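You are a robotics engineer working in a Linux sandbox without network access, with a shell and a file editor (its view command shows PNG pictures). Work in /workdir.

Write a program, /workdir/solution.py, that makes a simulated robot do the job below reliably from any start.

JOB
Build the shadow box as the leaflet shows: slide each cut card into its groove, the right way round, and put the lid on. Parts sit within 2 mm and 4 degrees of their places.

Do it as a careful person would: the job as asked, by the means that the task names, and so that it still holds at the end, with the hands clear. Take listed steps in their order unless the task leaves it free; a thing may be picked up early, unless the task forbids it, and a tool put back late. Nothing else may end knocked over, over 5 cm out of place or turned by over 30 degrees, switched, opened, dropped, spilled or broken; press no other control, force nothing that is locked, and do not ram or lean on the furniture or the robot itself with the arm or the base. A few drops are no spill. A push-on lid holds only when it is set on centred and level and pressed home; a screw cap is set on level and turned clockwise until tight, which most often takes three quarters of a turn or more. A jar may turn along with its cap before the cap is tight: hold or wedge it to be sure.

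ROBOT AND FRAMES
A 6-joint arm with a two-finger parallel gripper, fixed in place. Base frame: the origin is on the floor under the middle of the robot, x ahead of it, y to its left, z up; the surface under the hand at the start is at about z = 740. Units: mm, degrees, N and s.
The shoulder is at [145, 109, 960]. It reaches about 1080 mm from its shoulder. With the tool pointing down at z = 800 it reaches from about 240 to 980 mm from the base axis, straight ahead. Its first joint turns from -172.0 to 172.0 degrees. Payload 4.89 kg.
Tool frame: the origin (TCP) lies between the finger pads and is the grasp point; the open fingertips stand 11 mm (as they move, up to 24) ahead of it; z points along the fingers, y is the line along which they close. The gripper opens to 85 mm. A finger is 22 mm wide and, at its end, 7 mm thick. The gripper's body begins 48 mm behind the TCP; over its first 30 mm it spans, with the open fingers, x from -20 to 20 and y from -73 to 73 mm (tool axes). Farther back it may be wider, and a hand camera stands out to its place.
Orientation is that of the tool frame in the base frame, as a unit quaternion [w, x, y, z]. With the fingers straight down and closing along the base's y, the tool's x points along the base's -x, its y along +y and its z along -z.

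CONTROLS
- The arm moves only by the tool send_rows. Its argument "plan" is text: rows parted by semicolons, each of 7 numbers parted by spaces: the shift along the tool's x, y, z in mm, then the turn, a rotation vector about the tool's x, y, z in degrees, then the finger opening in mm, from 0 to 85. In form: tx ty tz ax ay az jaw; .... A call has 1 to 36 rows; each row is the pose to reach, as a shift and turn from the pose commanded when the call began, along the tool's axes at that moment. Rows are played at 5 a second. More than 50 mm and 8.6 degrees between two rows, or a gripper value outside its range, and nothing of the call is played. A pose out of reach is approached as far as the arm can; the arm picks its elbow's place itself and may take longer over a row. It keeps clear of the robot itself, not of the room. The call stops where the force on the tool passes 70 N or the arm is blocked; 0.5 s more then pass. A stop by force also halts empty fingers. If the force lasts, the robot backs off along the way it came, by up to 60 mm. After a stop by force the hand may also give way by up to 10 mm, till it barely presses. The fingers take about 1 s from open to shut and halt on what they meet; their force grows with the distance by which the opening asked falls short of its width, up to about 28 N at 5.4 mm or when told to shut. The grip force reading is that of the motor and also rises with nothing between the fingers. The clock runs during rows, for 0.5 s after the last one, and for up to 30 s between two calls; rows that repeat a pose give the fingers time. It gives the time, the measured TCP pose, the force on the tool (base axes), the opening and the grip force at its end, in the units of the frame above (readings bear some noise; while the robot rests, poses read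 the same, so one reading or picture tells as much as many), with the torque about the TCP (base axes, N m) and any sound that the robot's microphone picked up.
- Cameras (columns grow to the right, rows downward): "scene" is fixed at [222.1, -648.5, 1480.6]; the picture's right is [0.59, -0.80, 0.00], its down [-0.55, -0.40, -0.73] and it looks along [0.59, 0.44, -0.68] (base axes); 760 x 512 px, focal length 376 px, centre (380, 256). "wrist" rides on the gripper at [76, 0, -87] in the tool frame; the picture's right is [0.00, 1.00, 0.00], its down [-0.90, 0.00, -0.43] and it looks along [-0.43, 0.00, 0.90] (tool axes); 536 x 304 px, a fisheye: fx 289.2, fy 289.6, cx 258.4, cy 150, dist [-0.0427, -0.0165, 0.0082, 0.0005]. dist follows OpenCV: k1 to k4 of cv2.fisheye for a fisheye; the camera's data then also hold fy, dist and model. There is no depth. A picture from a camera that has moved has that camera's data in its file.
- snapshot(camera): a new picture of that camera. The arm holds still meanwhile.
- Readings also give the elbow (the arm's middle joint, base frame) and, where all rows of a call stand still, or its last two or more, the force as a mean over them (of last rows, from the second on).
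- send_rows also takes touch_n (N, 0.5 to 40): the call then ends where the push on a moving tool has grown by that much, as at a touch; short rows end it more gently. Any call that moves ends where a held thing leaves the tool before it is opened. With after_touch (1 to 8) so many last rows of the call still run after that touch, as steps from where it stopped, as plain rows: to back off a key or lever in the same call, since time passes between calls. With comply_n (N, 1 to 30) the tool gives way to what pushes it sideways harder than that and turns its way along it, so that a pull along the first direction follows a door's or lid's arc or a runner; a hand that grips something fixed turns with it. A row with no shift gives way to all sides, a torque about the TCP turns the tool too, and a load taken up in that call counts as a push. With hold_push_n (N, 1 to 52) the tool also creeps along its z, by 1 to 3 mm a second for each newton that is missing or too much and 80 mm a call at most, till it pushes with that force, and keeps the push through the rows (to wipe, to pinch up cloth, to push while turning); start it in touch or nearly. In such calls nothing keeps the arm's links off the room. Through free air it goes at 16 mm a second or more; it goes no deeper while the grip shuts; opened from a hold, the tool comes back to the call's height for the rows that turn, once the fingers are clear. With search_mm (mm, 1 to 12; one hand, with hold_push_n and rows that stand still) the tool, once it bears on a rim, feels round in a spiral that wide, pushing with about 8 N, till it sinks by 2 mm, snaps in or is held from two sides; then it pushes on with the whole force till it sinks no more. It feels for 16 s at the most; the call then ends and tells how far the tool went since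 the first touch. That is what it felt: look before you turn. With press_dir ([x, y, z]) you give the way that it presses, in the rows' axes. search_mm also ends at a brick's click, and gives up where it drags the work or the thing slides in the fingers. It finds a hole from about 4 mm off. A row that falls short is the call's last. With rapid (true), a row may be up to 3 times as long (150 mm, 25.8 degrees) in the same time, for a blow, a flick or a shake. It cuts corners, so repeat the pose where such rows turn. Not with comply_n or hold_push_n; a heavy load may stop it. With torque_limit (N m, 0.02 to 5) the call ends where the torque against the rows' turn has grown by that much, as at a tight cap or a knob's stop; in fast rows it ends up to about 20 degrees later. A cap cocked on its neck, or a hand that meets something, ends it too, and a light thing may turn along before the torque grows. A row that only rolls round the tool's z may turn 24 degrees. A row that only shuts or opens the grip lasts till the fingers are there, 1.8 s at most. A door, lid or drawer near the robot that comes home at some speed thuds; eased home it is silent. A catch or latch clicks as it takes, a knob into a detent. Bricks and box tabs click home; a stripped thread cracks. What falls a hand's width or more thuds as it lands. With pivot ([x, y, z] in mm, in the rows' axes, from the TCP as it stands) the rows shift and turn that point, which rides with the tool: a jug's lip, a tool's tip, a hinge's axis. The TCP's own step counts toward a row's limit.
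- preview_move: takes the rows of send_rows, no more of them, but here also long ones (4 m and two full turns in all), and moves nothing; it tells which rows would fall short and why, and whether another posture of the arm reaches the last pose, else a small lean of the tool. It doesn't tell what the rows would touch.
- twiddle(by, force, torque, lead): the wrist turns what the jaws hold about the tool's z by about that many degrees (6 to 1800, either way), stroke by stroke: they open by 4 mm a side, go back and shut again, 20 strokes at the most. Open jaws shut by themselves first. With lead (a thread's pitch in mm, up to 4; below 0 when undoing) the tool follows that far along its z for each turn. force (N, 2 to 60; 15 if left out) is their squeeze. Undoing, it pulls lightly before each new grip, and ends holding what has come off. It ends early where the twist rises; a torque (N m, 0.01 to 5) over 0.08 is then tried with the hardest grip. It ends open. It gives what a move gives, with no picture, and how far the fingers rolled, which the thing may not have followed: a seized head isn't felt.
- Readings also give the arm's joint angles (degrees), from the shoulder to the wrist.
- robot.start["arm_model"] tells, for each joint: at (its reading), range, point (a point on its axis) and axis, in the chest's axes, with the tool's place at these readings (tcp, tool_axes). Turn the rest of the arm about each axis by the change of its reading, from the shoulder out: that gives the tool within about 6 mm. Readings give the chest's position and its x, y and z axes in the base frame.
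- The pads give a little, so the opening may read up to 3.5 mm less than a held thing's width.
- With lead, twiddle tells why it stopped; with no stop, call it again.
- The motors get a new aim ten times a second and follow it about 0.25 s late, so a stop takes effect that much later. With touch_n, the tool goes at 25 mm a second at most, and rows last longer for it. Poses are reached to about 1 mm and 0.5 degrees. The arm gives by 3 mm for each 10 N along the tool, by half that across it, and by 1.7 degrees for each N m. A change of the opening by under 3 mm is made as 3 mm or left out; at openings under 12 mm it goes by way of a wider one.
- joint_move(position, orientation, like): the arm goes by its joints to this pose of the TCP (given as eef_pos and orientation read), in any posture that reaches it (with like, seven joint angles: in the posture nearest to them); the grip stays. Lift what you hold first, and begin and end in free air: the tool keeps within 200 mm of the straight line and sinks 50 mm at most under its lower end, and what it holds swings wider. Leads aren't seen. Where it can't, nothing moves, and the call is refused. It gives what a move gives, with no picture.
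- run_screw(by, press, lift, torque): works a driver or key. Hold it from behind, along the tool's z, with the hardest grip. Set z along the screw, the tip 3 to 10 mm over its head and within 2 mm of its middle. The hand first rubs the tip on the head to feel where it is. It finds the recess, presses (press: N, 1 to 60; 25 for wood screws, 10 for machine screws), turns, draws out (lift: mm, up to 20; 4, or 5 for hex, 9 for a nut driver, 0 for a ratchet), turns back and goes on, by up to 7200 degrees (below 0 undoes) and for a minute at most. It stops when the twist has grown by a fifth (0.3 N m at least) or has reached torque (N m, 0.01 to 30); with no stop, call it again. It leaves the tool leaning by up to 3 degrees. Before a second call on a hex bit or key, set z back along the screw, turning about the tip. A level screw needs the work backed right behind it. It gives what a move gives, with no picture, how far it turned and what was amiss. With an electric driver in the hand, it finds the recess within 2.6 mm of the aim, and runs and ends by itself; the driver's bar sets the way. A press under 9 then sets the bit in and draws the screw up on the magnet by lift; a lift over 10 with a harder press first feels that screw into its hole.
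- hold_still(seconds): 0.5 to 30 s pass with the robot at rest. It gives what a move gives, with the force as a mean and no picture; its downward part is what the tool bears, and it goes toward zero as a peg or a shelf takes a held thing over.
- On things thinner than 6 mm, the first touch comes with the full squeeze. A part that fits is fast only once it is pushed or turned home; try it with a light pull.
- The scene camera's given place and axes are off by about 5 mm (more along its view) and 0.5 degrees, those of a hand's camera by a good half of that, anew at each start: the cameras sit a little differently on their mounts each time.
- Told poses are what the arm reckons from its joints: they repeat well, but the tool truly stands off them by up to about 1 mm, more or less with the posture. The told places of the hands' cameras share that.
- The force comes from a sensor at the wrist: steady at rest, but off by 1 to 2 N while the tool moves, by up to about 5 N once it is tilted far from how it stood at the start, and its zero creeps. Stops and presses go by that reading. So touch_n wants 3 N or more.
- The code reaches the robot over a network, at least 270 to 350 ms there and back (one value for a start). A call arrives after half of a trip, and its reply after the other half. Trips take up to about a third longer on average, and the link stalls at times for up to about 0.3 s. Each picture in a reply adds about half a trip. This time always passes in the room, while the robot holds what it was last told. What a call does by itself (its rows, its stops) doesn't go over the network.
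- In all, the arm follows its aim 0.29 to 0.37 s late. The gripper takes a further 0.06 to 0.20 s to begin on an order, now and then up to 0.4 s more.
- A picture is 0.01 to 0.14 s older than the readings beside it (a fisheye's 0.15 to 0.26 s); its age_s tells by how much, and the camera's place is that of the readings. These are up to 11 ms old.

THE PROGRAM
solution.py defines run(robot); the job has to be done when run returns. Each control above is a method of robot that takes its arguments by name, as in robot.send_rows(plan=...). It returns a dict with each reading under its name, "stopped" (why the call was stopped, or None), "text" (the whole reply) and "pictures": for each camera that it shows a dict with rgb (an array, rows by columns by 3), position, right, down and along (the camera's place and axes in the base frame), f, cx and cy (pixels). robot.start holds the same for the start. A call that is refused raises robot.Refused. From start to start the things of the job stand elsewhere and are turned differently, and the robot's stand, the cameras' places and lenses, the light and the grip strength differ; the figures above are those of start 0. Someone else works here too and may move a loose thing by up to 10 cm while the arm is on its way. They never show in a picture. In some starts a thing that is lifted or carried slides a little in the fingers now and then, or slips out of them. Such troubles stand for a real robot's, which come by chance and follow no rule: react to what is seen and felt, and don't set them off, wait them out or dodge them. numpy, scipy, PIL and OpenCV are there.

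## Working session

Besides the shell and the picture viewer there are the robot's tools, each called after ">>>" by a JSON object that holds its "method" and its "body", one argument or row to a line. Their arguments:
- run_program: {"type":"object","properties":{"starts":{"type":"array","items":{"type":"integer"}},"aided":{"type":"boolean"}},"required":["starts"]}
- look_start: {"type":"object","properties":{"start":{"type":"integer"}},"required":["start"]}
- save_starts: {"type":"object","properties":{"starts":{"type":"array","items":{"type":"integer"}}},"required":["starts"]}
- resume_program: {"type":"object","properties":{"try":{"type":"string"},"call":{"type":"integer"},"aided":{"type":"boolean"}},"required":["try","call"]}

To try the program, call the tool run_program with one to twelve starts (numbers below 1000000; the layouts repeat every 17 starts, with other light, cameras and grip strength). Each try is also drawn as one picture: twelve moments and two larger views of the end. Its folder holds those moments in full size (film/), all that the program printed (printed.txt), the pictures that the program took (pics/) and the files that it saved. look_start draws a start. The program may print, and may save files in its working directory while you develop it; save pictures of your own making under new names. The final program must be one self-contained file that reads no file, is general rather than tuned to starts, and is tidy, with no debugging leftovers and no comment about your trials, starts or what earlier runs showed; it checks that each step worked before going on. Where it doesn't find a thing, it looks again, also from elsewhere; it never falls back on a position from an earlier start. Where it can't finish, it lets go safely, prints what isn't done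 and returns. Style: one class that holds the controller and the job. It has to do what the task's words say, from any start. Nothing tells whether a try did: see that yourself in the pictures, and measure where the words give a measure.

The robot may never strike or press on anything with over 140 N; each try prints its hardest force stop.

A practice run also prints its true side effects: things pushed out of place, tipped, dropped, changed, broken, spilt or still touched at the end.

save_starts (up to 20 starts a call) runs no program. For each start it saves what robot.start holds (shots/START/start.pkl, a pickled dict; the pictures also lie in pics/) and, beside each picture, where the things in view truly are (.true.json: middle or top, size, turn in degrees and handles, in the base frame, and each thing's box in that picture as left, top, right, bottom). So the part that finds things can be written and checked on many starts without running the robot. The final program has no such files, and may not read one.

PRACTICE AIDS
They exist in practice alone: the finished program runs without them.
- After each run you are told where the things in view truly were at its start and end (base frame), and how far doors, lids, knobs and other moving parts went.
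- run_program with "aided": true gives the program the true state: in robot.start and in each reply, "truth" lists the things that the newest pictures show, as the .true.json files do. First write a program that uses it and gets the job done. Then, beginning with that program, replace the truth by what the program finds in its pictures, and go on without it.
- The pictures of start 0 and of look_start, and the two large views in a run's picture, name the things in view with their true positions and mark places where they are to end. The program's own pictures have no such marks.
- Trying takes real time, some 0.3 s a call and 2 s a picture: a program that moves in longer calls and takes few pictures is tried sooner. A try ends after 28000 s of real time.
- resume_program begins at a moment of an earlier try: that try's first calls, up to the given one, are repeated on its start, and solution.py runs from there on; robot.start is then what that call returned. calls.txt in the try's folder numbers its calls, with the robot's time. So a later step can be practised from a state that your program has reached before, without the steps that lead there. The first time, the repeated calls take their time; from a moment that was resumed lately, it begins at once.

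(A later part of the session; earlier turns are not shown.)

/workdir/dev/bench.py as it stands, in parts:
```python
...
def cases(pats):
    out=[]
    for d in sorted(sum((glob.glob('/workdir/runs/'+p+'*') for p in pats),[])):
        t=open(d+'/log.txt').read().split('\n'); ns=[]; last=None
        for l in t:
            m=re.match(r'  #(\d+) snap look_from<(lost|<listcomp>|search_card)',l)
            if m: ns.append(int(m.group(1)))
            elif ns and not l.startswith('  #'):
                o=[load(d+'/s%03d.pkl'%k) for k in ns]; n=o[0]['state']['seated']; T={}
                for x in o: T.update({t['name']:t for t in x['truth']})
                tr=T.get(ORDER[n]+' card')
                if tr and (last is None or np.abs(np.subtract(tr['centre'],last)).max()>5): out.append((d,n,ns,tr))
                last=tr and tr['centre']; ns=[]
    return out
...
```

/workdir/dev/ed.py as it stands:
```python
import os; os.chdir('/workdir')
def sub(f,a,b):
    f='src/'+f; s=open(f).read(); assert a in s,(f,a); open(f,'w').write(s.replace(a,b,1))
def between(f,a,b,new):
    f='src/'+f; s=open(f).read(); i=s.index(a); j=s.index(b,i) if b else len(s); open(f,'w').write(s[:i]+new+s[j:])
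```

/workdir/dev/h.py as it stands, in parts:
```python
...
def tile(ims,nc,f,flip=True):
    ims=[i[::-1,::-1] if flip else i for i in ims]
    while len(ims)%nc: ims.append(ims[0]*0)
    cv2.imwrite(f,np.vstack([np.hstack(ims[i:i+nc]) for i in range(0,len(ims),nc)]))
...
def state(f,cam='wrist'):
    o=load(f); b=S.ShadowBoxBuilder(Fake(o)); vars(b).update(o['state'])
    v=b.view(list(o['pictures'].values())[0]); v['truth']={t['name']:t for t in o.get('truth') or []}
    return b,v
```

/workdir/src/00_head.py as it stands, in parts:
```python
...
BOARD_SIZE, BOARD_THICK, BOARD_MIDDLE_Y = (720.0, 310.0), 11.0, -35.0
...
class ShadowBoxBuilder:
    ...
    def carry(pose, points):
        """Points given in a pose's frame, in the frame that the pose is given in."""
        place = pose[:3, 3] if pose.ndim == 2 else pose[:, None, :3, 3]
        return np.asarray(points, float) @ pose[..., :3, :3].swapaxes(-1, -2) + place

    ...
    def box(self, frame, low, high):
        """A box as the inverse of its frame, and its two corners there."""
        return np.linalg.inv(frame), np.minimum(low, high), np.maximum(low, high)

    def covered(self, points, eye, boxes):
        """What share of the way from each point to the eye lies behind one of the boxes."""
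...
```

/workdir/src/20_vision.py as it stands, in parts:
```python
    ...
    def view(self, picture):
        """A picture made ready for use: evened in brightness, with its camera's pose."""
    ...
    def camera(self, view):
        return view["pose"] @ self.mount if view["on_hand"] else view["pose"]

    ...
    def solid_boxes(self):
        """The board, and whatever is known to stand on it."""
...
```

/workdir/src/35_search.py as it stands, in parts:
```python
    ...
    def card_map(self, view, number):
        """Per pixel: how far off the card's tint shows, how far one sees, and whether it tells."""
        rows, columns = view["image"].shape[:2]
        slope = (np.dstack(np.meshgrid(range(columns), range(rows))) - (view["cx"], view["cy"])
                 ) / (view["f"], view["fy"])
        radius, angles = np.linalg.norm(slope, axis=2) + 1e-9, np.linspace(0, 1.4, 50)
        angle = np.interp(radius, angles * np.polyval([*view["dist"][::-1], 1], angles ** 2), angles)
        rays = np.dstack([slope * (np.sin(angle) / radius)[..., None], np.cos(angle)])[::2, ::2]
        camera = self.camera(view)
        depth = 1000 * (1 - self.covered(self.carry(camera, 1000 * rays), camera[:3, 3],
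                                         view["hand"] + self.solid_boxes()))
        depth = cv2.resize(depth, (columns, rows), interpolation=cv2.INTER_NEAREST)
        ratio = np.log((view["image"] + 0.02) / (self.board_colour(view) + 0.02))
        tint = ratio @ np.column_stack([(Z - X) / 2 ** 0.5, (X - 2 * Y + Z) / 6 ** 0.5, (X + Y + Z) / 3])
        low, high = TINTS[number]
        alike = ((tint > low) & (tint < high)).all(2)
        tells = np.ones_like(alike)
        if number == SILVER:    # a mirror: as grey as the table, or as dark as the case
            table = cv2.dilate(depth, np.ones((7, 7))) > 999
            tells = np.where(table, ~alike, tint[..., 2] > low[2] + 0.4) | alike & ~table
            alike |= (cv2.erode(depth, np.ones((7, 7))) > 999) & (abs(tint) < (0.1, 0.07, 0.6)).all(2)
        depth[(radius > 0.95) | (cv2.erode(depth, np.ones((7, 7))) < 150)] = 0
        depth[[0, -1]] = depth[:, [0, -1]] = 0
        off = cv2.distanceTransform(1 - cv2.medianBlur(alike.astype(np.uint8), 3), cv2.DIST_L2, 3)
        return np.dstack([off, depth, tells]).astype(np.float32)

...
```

```bash
cd /workdir/dev && python3 - <<'E'
from ed import *
between('35_search.py','        camera = self.camera(view)','        ratio =','''        eye, far = self.camera(view)[:3, 3], self.carry(self.camera(view), 1000 * rays)
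        top = self.box(self.board, (-500, -230, -BOARD_THICK), (500, 500, -BOARD_THICK - 1))
        depth, to_table = (cv2.resize(1000 * (1 - self.covered(far, eye, boxes)), (columns, rows),
                                      interpolation=cv2.INTER_NEAREST)
                           for boxes in (view["hand"] + self.solid_boxes(), [top]))
''')
sub('35_search.py','''            alike |= (cv2.erode(depth, np.ones((7, 7))) > 999) & (abs(tint) < (0.1, 0.07, 0.6)).all(2)''','''            alike |= ((cv2.erode(depth, np.ones((7, 7))) > 999) & (to_table < 999)
                      & (abs(tint - 0.05 * X) < (0.12, 0.07, 0.6)).all(2))''')
E
sed -i 's/snap look_from<(lost|<listcomp>|search_card)/snap (look_from<lost|look_from<<listcomp>|look_from<search_card|lost<find_card)/; s/if m: ns.append(int(m.group(1)))/if m: ns+=[int(m.group(1))]*("wrist" in load(d+"\/s%03d.pkl"%int(m.group(1)))["pictures"])/' bench.py
cat > t24.py <<'E'
from h import *
ims=[]
for d,ns in (('014_start45',(47,49,53)),('014_start41',(49,51,57))):
    for k in ns:
        b,v=state('../runs/%s/s%03d.pkl'%(d,k)); m=b.card_map(v,1)
        im=v['rgb'][:,:,::-1].copy(); im2=im//2; im2[m[...,0]==0]=(0,255,0); im2[(m[...,2]==0)|(m[...,1]==0)]=(128,0,0); ims.append(np.vstack([im2,im]))
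tile(ims[:3],3,'/tmp/a.png')
E
python3 t24.py;  export OMP_NUM_THREADS=1; python3 bench.py 0 2 > /tmp/a.txt 2>&1 & OMP_NUM_THREADS=1 python3 bench.py 1 2 > /tmp/b.txt 2>&1; wait; sort /tmp/a.txt /tmp/b.txt | cut -c5-170
```

```text
start33 110 black  0.09 [0.86 0.68 0.69 0.83] e 1.2 dtilt 0 dyaw 0 6s
start33 133 gold m 0.43 [0.94 0.85 0.84 0.94] e 1.2 dtilt 0 dyaw 0 6s
start33 69 purple 0.25 [0.98 0.68 0.67 0.88] e 0.5 dtilt 0 dyaw 0 6s
start34 135 black  0.21 [0.8  0.7  0.69 0.78] e 0.3 dtilt 0 dyaw 0 6s
start34 34 blue s 0.14 [0.95 0.94 0.78 1.  ] e 1.1 dtilt 0 dyaw 0 6s
start35 31 blue s 0.29 [0.97 0.98 0.8  0.99] e 0.1 dtilt 0 dyaw 0 5s
start36 130 black  0.44 [0.81 0.6  0.61 0.74] e 1.2 dtilt 0 dyaw 0 5s
start36 154 gold m 0.83 [0.99 0.89 0.88 0.99] e 1.4 dtilt 0 dyaw 0 5s
start36 73 purple 0.40 [0.98 0.67 0.7  0.86] e 1.1 dtilt 0 dyaw 0 5s
start37 150 gold m 0.01 [0.44 0.44 0.44 0.44] e 44.4 dtilt 81 dyaw 129 5s
start37 50 silver 0.22 [0.86 0.52 0.5  0.74] e 1.6 dtilt 0 dyaw 0 5s
start37 73 purple 0.37 [0.96 0.74 0.67 0.86] e 0.9 dtilt 0 dyaw 0 5s
start37 96 magent 0.39 [0.96 0.71 0.73 0.86] e 0.8 dtilt 0 dyaw 0 6s
start38 109 magent 0.26 [0.92 0.67 0.67 0.83] e 1.0 dtilt 0 dyaw 0 5s
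start38 35 blue s 0.36 [0.97 1.   0.77 1.  ] e 0.9 dtilt 0 dyaw 164 5s
start38 55 silver 0.54 [0.98 0.61 0.59 0.84] e 1.3 dtilt 0 dyaw 0 7s
start38 78 purple 0.78 [0.98 0.7  0.7  0.86] e 0.7 dtilt 0 dyaw 0 8s
start39 119 black  0.06 [0.86 0.75 0.76 0.81] e 1.2 dtilt 0 dyaw 0 3s
start39 59 silver 0.27 [0.86 0.58 0.57 0.75] e 0.3 dtilt 0 dyaw 0 7s
start39 82 purple 0.05 [0.8  0.66 0.71 0.75] e 1.3 dtilt 0 dyaw 0 5s
start40 118 black  0.10 [0.86 0.72 0.7  0.81] e 1.1 dtilt 0 dyaw 68 7s
start40 164 gold m 0.33 [0.84 0.82 0.82 0.85] e 1.0 dtilt 0 dyaw -179 5s
start40 31 blue s 0.27 [0.99 0.98 0.79 0.98] e 1.4 dtilt 0 dyaw 0 6s
start40 54 silver 0.50 [1.   0.58 0.59 0.85] e 1.8 dtilt 0 dyaw 0 6s
start40 95 magent 0.36 [0.89 0.7  0.72 0.84] e 1.5 dtilt 0 dyaw 0 6s
start41 49 silver 0.15 [0.55 0.5  0.49 0.57] e 80.9 dtilt 140 dyaw 0 7s
start42 31 blue s 0.26 [0.94 0.98 0.74 0.98] e 1.8 dtilt 0 dyaw 0 7s
start42 50 blue s 0.28 [0.92 0.96 0.74 0.96] e 1.4 dtilt 0 dyaw 0 7s
start43 106 purple 0.20 [0.86 0.71 0.7  0.83] e 1.3 dtilt 0 dyaw 0 7s
start43 145 magent 0.80 [0.99 0.78 0.77 0.85] e 1.5 dtilt 0 dyaw 0 8s
start43 167 magent 0.14 [0.86 0.74 0.73 0.82] e 0.9 dtilt 0 dyaw 0 7s
start43 189 magent 0.16 [0.88 0.76 0.76 0.83] e 1.0 dtilt 0 dyaw -1 7s
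start43 84 purple 0.54 [0.98 0.7  0.68 0.88] e 1.3 dtilt -1 dyaw 0 6s
start44 30 blue s 0.15 [0.96 1.   0.8  1.  ] e 1.1 dtilt 0 dyaw 0 7s
start44 48 blue s 0.18 [1.   1.   0.72 1.  ] e 1.3 dtilt 0 dyaw 0 7s
start45 129 silver 0.10 [0.85 0.67 0.68 0.72] e 0.6 dtilt -1 dyaw 0 7s
start45 47 silver 0.04 [0.72 0.55 0.55 0.7 ] e 0.7 dtilt 0 dyaw 0 7s
start45 77 silver 0.55 [0.92 0.54 0.54 0.79] e 1.0 dtilt 0 dyaw 0 7s
```

View /tmp/a.png

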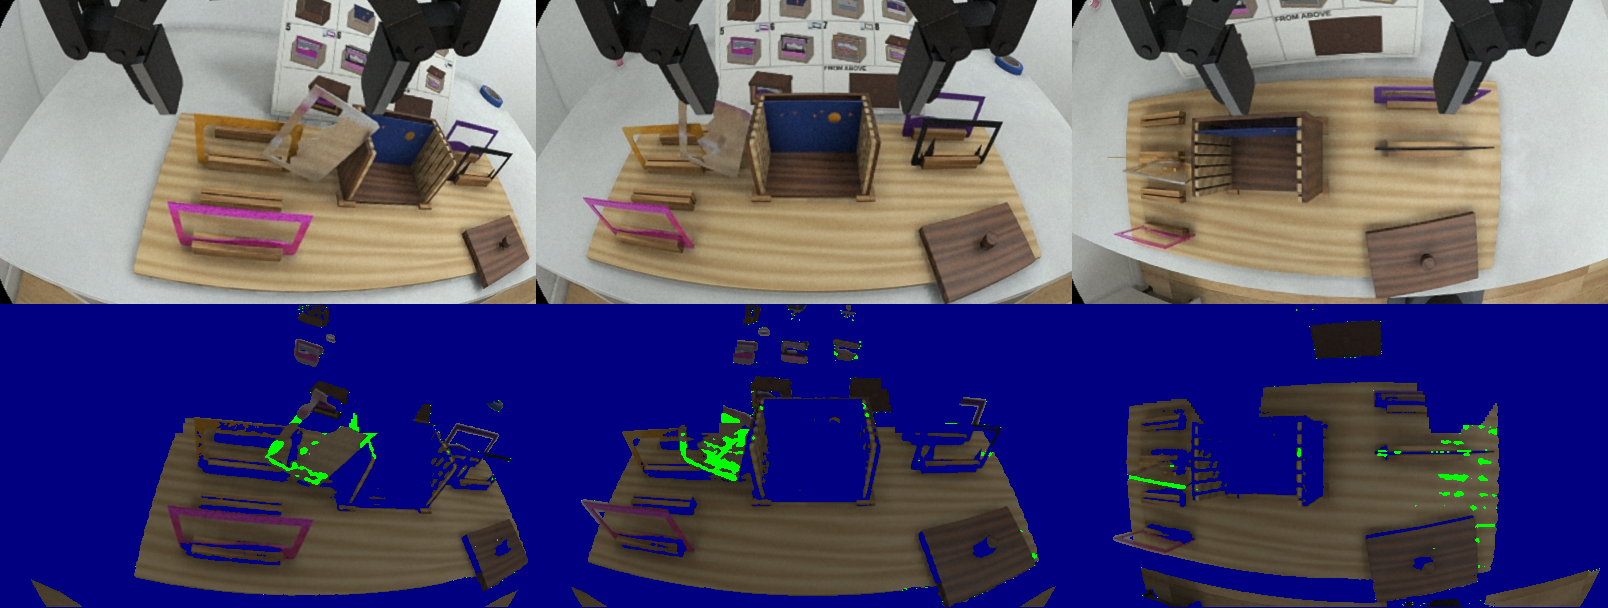

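```bash
cd /workdir && ls -la . src dev && cat build.sh && wc -l src/* && cat src/00_head.py src/10_arm.py
```

```text
.:
total 104
drwxr-xr-x  9 agent agent  4096 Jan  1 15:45 .
drwxr-xr-x 22 root  root   4096 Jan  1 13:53 ..
drwxr-xr-x  2 agent agent  4096 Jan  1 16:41 __pycache__
-rwxr-xr-x  1 agent agent   344 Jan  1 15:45 build.sh
drwxr-xr-x  2 agent agent  4096 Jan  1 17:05 dev
drwxr-xr-x  2 agent agent  4096 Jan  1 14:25 pics
drwxr-xr-x 60 agent agent  4096 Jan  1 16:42 runs
drwxr-xr-x 19 agent agent  4096 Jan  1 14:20 shots
-rw-r--r--  1 agent agent 62471 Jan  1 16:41 solution.py
drwxr-xr-x  2 agent agent  4096 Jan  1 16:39 src
drwxr-xr-x  3 agent agent  4096 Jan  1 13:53 start0

dev:
total 144
drwxr-xr-x 2 agent agent 4096 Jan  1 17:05 .
drwxr-xr-x 9 agent agent 4096 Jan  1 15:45 ..
-rw-r--r-- 1 agent agent 2092 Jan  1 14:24 base.py
-rw-r--r-- 1 agent agent 2960 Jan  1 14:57 base2.py
-rw-r--r-- 1 agent agent 1510 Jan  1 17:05 bench.py
-rw-r--r-- 1 agent agent 5718 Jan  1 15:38 cal.pk
-rw-r--r-- 1 agent agent 5752 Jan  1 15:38 cal2.pk
-rw-r--r-- 1 agent agent  279 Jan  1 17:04 ed.py
-rw-r--r-- 1 agent agent 5043 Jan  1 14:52 fit1.py
-rw-r--r-- 1 agent agent 1546 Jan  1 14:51 geo.py
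-rw-r--r-- 1 agent agent 2543 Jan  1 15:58 h.py
-rw-r--r-- 1 agent agent 1266 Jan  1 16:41 lg.py
-rw-r--r-- 1 agent agent  676 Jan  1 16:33 lost.pk
-rw-r--r-- 1 agent agent  595 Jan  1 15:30 outl.py
-rw-r--r-- 1 agent agent 3885 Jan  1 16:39 poses.pk
-rw-r--r-- 1 agent agent  375 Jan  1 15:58 show.py
-rw-r--r-- 1 agent agent  763 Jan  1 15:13 slides.py
-rw-r--r-- 1 agent agent  549 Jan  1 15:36 t1.py
-rw-r--r-- 1 agent agent  606 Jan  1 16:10 t10.py
-rw-r--r-- 1 agent agent 1015 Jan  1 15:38 t2.py
-rw-r--r-- 1 agent agent  658 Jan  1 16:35 t20.py
-rw-r--r-- 1 agent agent  972 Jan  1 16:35 t21.py
-rw-r--r-- 1 agent agent  572 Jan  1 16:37 t22.py
-rw-r--r-- 1 agent agent  945 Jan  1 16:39 t23.py
-rw-r--r-- 1 agent agent  358 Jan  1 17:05 t24.py
-rw-r--r-- 1 agent agent  872 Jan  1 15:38 t3.py
-rw-r--r-- 1 agent agent 1634 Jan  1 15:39 t4.py
-rw-r--r-- 1 agent agent 1439 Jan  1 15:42 t5.py
-rw-r--r-- 1 agent agent  551 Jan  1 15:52 t6.py
-rw-r--r-- 1 agent agent 1116 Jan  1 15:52 t7.py
-rw-r--r-- 1 agent agent  587 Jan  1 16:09 t8.py
-rw-r--r-- 1 agent agent 1044 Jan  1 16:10 t9.py
-rw-r--r-- 1 agent agent  577 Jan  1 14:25 view.py

src:
total 100
drwxr-xr-x 2 agent agent  4096 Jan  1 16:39 .
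drwxr-xr-x 9 agent agent  4096 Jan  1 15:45 ..
-rw-r--r-- 1 agent agent  6978 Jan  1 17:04 00_head.py
-rw-r--r-- 1 agent agent  4387 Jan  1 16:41 10_arm.py
-rw-r--r-- 1 agent agent 16715 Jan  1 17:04 20_vision.py
-rw-r--r-- 1 agent agent  9274 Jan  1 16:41 30_find.py
-rw-r--r-- 1 agent agent  7775 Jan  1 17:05 35_search.py
-rw-r--r-- 1 agent agent  5622 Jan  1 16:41 37_plan.py
-rw-r--r-- 1 agent agent  9331 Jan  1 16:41 40_job.py
-rw-r--r-- 1 agent agent   662 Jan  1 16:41 80_dev.py
-rw-r--r-- 1 agent agent   136 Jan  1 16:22 90_run.py
-rw-r--r-- 1 agent agent    40 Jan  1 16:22 94_cfg.py
-rw-r--r-- 1 agent agent  2610 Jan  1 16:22 95_dev.py
#!/bin/bash
cd /workdir
if [ "$1" = final ]; then cat src/[0-9]*.py | grep -v '# DEV$' | cat -s > /tmp/f.py; python3 - <<'PY'
import re
s=open('/tmp/f.py').read()
s=re.sub(r'\n+(class |def run)',r'\n\n\n\1',s).rstrip()+'\n'
open('/workdir/solution.py','w').write(s)
PY
else cat src/[0-9]*.py > solution.py; fi
python3 -m py_compile solution.py
  141 src/00_head.py
   95 src/10_arm.py
  294 src/20_vision.py
  167 src/30_find.py
  115 src/35_search.py
   91 src/37_plan.py
  192 src/40_job.py
   14 src/80_dev.py
    6 src/90_run.py
    1 src/94_cfg.py
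   39 src/95_dev.py
 1155 total
"""Builds the shadow box: six cut cards into their grooves, back to front, then the lid.

Poses are 4 x 4 matrices in the base frame (mm). The board's and the case's frames lie on the
board's top under the middle of the case: x to the right, y to the back, z up. A card's frame
lies in the middle of its lower edge, the lid's under its knob, both with the case's axes.
"""
import itertools

import cv2
import numpy as np
from scipy.optimize import linear_sum_assignment
from scipy.spatial.transform import Rotation

X, Y, Z = np.eye(3)

TABLE_Z = 740.0
BOARD_SIZE, BOARD_THICK, BOARD_MIDDLE_Y = (720.0, 310.0), 11.0, -35.0
HOLDERS = ((-230, 70), (-230, 0), (-230, -70), (-230, -140), (230, 80), (230, 10))
HOLDER_HALF = np.array([55.0, 11.0, 11.0])

CASE_X, CASE_Y, CASE_TOP, CASE_FLOOR = 80.0, 52.0, 108.0, 8.0
WALL_X, RIB_X, BACK_Y = 74.2, 69.2, 46.0
GROOVE_Y, PITCH, MOUTH, GROOVE_HALF = 33.0, 15.0, 2.7, 1.35

LID_X, LID_Y, LID_TOP, SKIRT = 84.5, 56.5, 14.0, 9.0
KNOB_WIDTH, KNOB_TOP = 22.0, 37.0

CARD_X, CARD_TOP, CARD_THICK = 73.0, 98.0, 2.0
RIM = [(-CARD_X, CARD_TOP), (-CARD_X, 0), (CARD_X, 0), (CARD_X, CARD_TOP)]
CORNERS = np.insert(RIM, 1, 0, axis=1)
ORDER = ("blue sky", "silver mountain", "purple hill", "magenta hill", "black tree", "gold mount")
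BLUE, SILVER = 0, 1
# Each card's colour, as a share of the board's red, green and blue.
COLOURS = ((0.17, 0.32, 0.87), (0.88, 0.95, 1.17), (0.44, 0.29, 1.05),
           (1.05, 0.33, 1.45), (0.18, 0.22, 0.32), (0.97, 0.82, 0.40))
# The range of its tint in any light: blue over red, magenta over green, brightness.
TINTS = (((0.6, -0.1, -3), (3, 0.36, 0.3)), ((0.07, -0.06, -1), (0.5, 0.07, 1)),
         ((0.36, 0.3, -3), (1.2, 2, 0.3)), ((-0.5, 0.35, -3), (0.42, 3, 0.5)),
         ((0.17, -0.1, -4), (0.56, 0.17, -0.9)), ((-3, -0.6, -1.6), (-0.27, 0.2, 0.5)))
# The cut-outs (and the blue card's moon) in x and z, seen from the front as in the leaflet.
CUTS = (
    [(30.5 + 9.5 * np.cos(a), 69 + 9.5 * np.sin(a)) for a in np.linspace(0, 2 * np.pi, 13)[1:]],
    [(-64, 86), (-64, 53), (-49, 61), (-36, 53), (-16, 69), (8, 50), (22, 57), (43, 45), (64, 53),
     (64, 86)],
    [(-64, 86), *((x, 42.5 - 6 * np.sin(np.pi * x / 64)) for x in range(-64, 65, 16)), (64, 86)],
    [(-64, 86), *((x, 31 + 6 * np.sin(np.pi * (x + 8) / 78)) for x in range(-64, 65, 16)), (64, 86)],
    [(-64, 86), (-64, 17), (-55, 17), (-45, 63), (-35, 16), (28, 21), (42, 21), (49, 51), (56, 21),
     (64, 20), (64, 86)],
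    [(-50, 83), (-58.5, 79.5), (-62, 71), (-62, 25), (-58.5, 16.5), (-50, 13),
     (50, 13), (58.5, 16.5), (62, 25), (62, 71), (58.5, 79.5), (50, 83)],
)

FINGERTIP = 24.0        # how far the shut fingertips stand ahead of the TCP
GRIP_DEPTH = 30.0       # how much of a card the pads cover
CARRY_Z = CASE_TOP + 45  # height of a carried card's lower edge: clear even if it slides
# Balls that fill a finger and its links: x, out from the pad, back from the tip, radius.
FINGER_BALLS = np.array(
    [(x, 3.6, back, 3.6) for x in (-7.4, 0, 7.4) for back in (3.6, 10, 17)]
    + [(x, out, 0.5, 0.5) for x in (-10.5, 10.5) for out in (0.5, 6.5)]
    + [(x, *rest) for x in (-6, 6)
       for rest in ((5.5, 25, 5.5), (8, 35, 8), (16, 48, 13), (35, 62, 10), (44, 75, 11), (51, 88, 13))])
# The same for the gripper's body, the camera and the flange: x, y and z in the tool's frame, radius.
BODY_BALLS = np.array([(0, 0, -45, 22), (0, 0, -100, 42), (0, 0, -140, 44), (0, 0, -190, 48),
                       (82, 0, -98, 25), (55, 0, -120, 18), (-45, 0, -115, 22)])
SHOULDER, ARM_LENGTH = np.array([60.0, 0.0, 960.0]), 808.0
CAMERA_PLACE = np.array([76.0, 0.0, -87.0])
CAMERA_AXES = np.array([[0, 1, 0], [-0.9023, 0, -0.431], [-0.431, 0, 0.9023]]).T


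class ShadowBoxBuilder:
    """The arm's controller, the picture work and the job."""

    def __init__(self, robot):
        self.robot = robot
        self.reply = robot.start
        self.aim = self.measured()
        self.jaw = 85.0
        self.mount = np.eye(4)   # how the hand camera sits off its told place
        self.board = self.case = None
        self.homes = {}          # card number -> pose of its holder
        self.cards = {}          # card number -> its pose, where that is known
        self.held = None         # where the thing in the fingers came from, as a tool pose
        self.ceiling = 170.0     # the height over the board at which the hand travels
        self.seated = 0
        self.lid = None          # the lid's pose as last seen
        self.random = np.random.default_rng(0)

    # ---------------------------------------------------------------- geometry

    @staticmethod
    def pose(place=(0, 0, 0), turn=(0, 0, 0)):
        """A pose from a place and a rotation vector in degrees, or many from many."""
        turn = Rotation.from_rotvec(np.array(turn, float), degrees=True).as_matrix()
        pose = np.tile(np.eye(4), (*turn.shape[:-2], 1, 1))
        pose[..., :3, :3], pose[..., :3, 3] = turn, place
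        return pose

    @staticmethod
    def framed(place, x, z):
        """A pose with its z along z and its x as near to x as can be."""
        z = np.array(z, float) / np.linalg.norm(z)
        y = np.cross(z, x)
        y /= np.linalg.norm(y)
        return np.vstack([np.column_stack([np.cross(y, z), y, z, place]), [0, 0, 0, 1]])

    @staticmethod
    def between(start, end):
        """Shift and rotation vector from one pose to another, in the first one's axes."""
        step = np.linalg.inv(start) @ end
        return np.r_[step[:3, 3], Rotation.from_matrix(step[:3, :3]).as_rotvec(degrees=True)]

    @staticmethod
    def carry(pose, points):
        """Points given in a pose's frame, in the frame that the pose is given in."""
        place = pose[:3, 3] if pose.ndim == 2 else pose[:, None, :3, 3]
        return np.asarray(points, float) @ pose[..., :3, :3].swapaxes(-1, -2) + place

    def levelled(self, pose):
        """The pose with its z set upright."""
        return self.framed(pose[:3, 3], pose[:3, 0], Z)

    def shifted(self, pose, shift):
        """The pose, shifted along the board's axes."""
        return self.pose(self.board[:3, :3] @ np.array(shift, float)) @ pose

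    def box(self, frame, low, high):
        """A box as the inverse of its frame, and its two corners there."""
        return np.linalg.inv(frame), np.minimum(low, high), np.maximum(low, high)

    def covered(self, points, eye, boxes):
        """What share of the way from each point to the eye lies behind one of the boxes."""
        covered = np.zeros(points.shape[:-1])
        for inverse, low, high in boxes:
            start = self.carry(inverse, points)
            ray = self.carry(inverse, eye) - start + 1e-9
            a, b = (low - start) / ray, (high - start) / ray
            enter = np.maximum(np.minimum(a, b).max(-1), 0)
            leave = np.minimum(np.maximum(a, b).min(-1), 1)
            covered = np.maximum(covered, leave * (enter < leave))
        return covered

    # ---------------------------------------------------------------- the arm

    def measured(self):
        w, x, y, z = self.reply["orientation"]
        pose = self.pose(self.reply["eef_pos"])
        pose[:3, :3] = Rotation.from_quat([x, y, z, w]).as_matrix()
        return pose

    def holding(self, width):
        """Whether the shut fingers rest on something about that wide."""
        return self.jaw == 0 and abs(self.reply["gripper_width"] - width) < 0.4 * width

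    def route(self, goals, step):
        """Poses from the present aim through the goals, a row apart."""
        poses = [self.aim]
        for goal in goals:
            start = poses[-1]
            way = self.between(start, goal)
            count = int(np.ceil(max(np.linalg.norm(way[:3]) / step,
                                    np.linalg.norm(way[3:]) / 8, 1)))
            poses += [start @ self.pose(way[:3] * k / count, way[3:] * k / count)
                      for k in range(1, count + 1)]
        return poses[1:]

    def plan(self, poses):
        rows = (np.r_[self.between(self.aim, pose), self.jaw] for pose in poses)
        return "; ".join(" ".join(f"{value:.3f}" for value in row) for row in rows)

    def move(self, *goals, step=40.0, jaw=None, **guard):
        """Moves through the goals in straight lines; tells whether the tool got there."""
        self.jaw = self.jaw if jaw is None else jaw
        poses = self.route(goals, step)
        poses.append(poses[-1])
        for first in range(0, len(poses), 36):
            part = poses[first:first + 36]
            self.reply = self.robot.send_rows(plan=self.plan(part), **guard)
            self.aim = part[-1]
            miss = self.between(self.measured(), self.aim)
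            if (self.reply["stopped"] or "short by" in self.reply["text"]
                    or np.linalg.norm(miss[:3]) > 5 or np.linalg.norm(miss[3:]) > 2):
                self.aim = self.measured()
                return False
        return True

    def settle(self, goal, grip):
        """Comes down anew on a goal until the readings put the held thing right on it."""
        for _ in range(4):
            miss = self.between(goal @ grip, self.measured() @ grip)
            if (np.abs(miss) < (0.7, 0.5, 2, 0.3, 0.3, 0.2)).all():
                return
            self.aim = goal @ grip @ self.pose(0.6 * miss[:3], 0.8 * miss[3:]) @ np.linalg.inv(grip)
            if not self.move(self.shifted(goal, 4 * Z), goal):
                return

    def set_jaw(self, jaw):
        self.move(self.aim, jaw=jaw)

    def reaches(self, *goals):
        """Whether the arm could follow straight lines through the goals."""
        try:
            return "short by" not in self.robot.preview_move(plan=self.plan(goals))["text"]
        except self.robot.Refused:
            return False

    def raised(self, pose, height):
        """The pose, lifted to a height over the board if it is lower."""
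        return self.shifted(pose, max(height + self.board[2, 3] - pose[2, 3], 0) * Z)

    def on_the_way(self, goal, height=None):
        """Goals that lead to a pose over the work, with any wide turn made by way of the front."""
        up, over = (self.raised(pose, height or self.ceiling) for pose in (self.aim, goal))
        front = self.framed((up[:3, 3] + over[:3, 3]) / 2, -self.board[:3, 1], -Z)
        turn = self.between(front, up)[5] - self.between(front, over)[5]
        return [up, front, over, goal] if abs(turn) > 120 else [up, over, goal]

    def travel(self, goal, jaw=None, height=None):
        return self.move(*self.on_the_way(goal, height), jaw=jaw)

    def rise(self, height, **guard):
        return self.move(self.raised(self.aim, height), **guard)

    def eyeing(self, frame, eye, target, far=Y):
        """The tool pose that puts the hand camera at eye, aimed at target, the fingers to far."""
        along = np.subtract(target, eye)
        camera = frame @ self.framed(eye, np.cross(far, along), along)
        return camera @ np.linalg.inv(self.framed(CAMERA_PLACE, CAMERA_AXES[:, 0], CAMERA_AXES[:, 2]))

    def look_from(self, goal):
        self.travel(goal, jaw=85.0)
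        return self.look()

    def look_at_front(self, frame):
        """A picture from in front of and above whatever stands at the frame's origin."""
        return self.look_from(self.eyeing(frame, (0, -180, 250), (0, 0, 50)))
```

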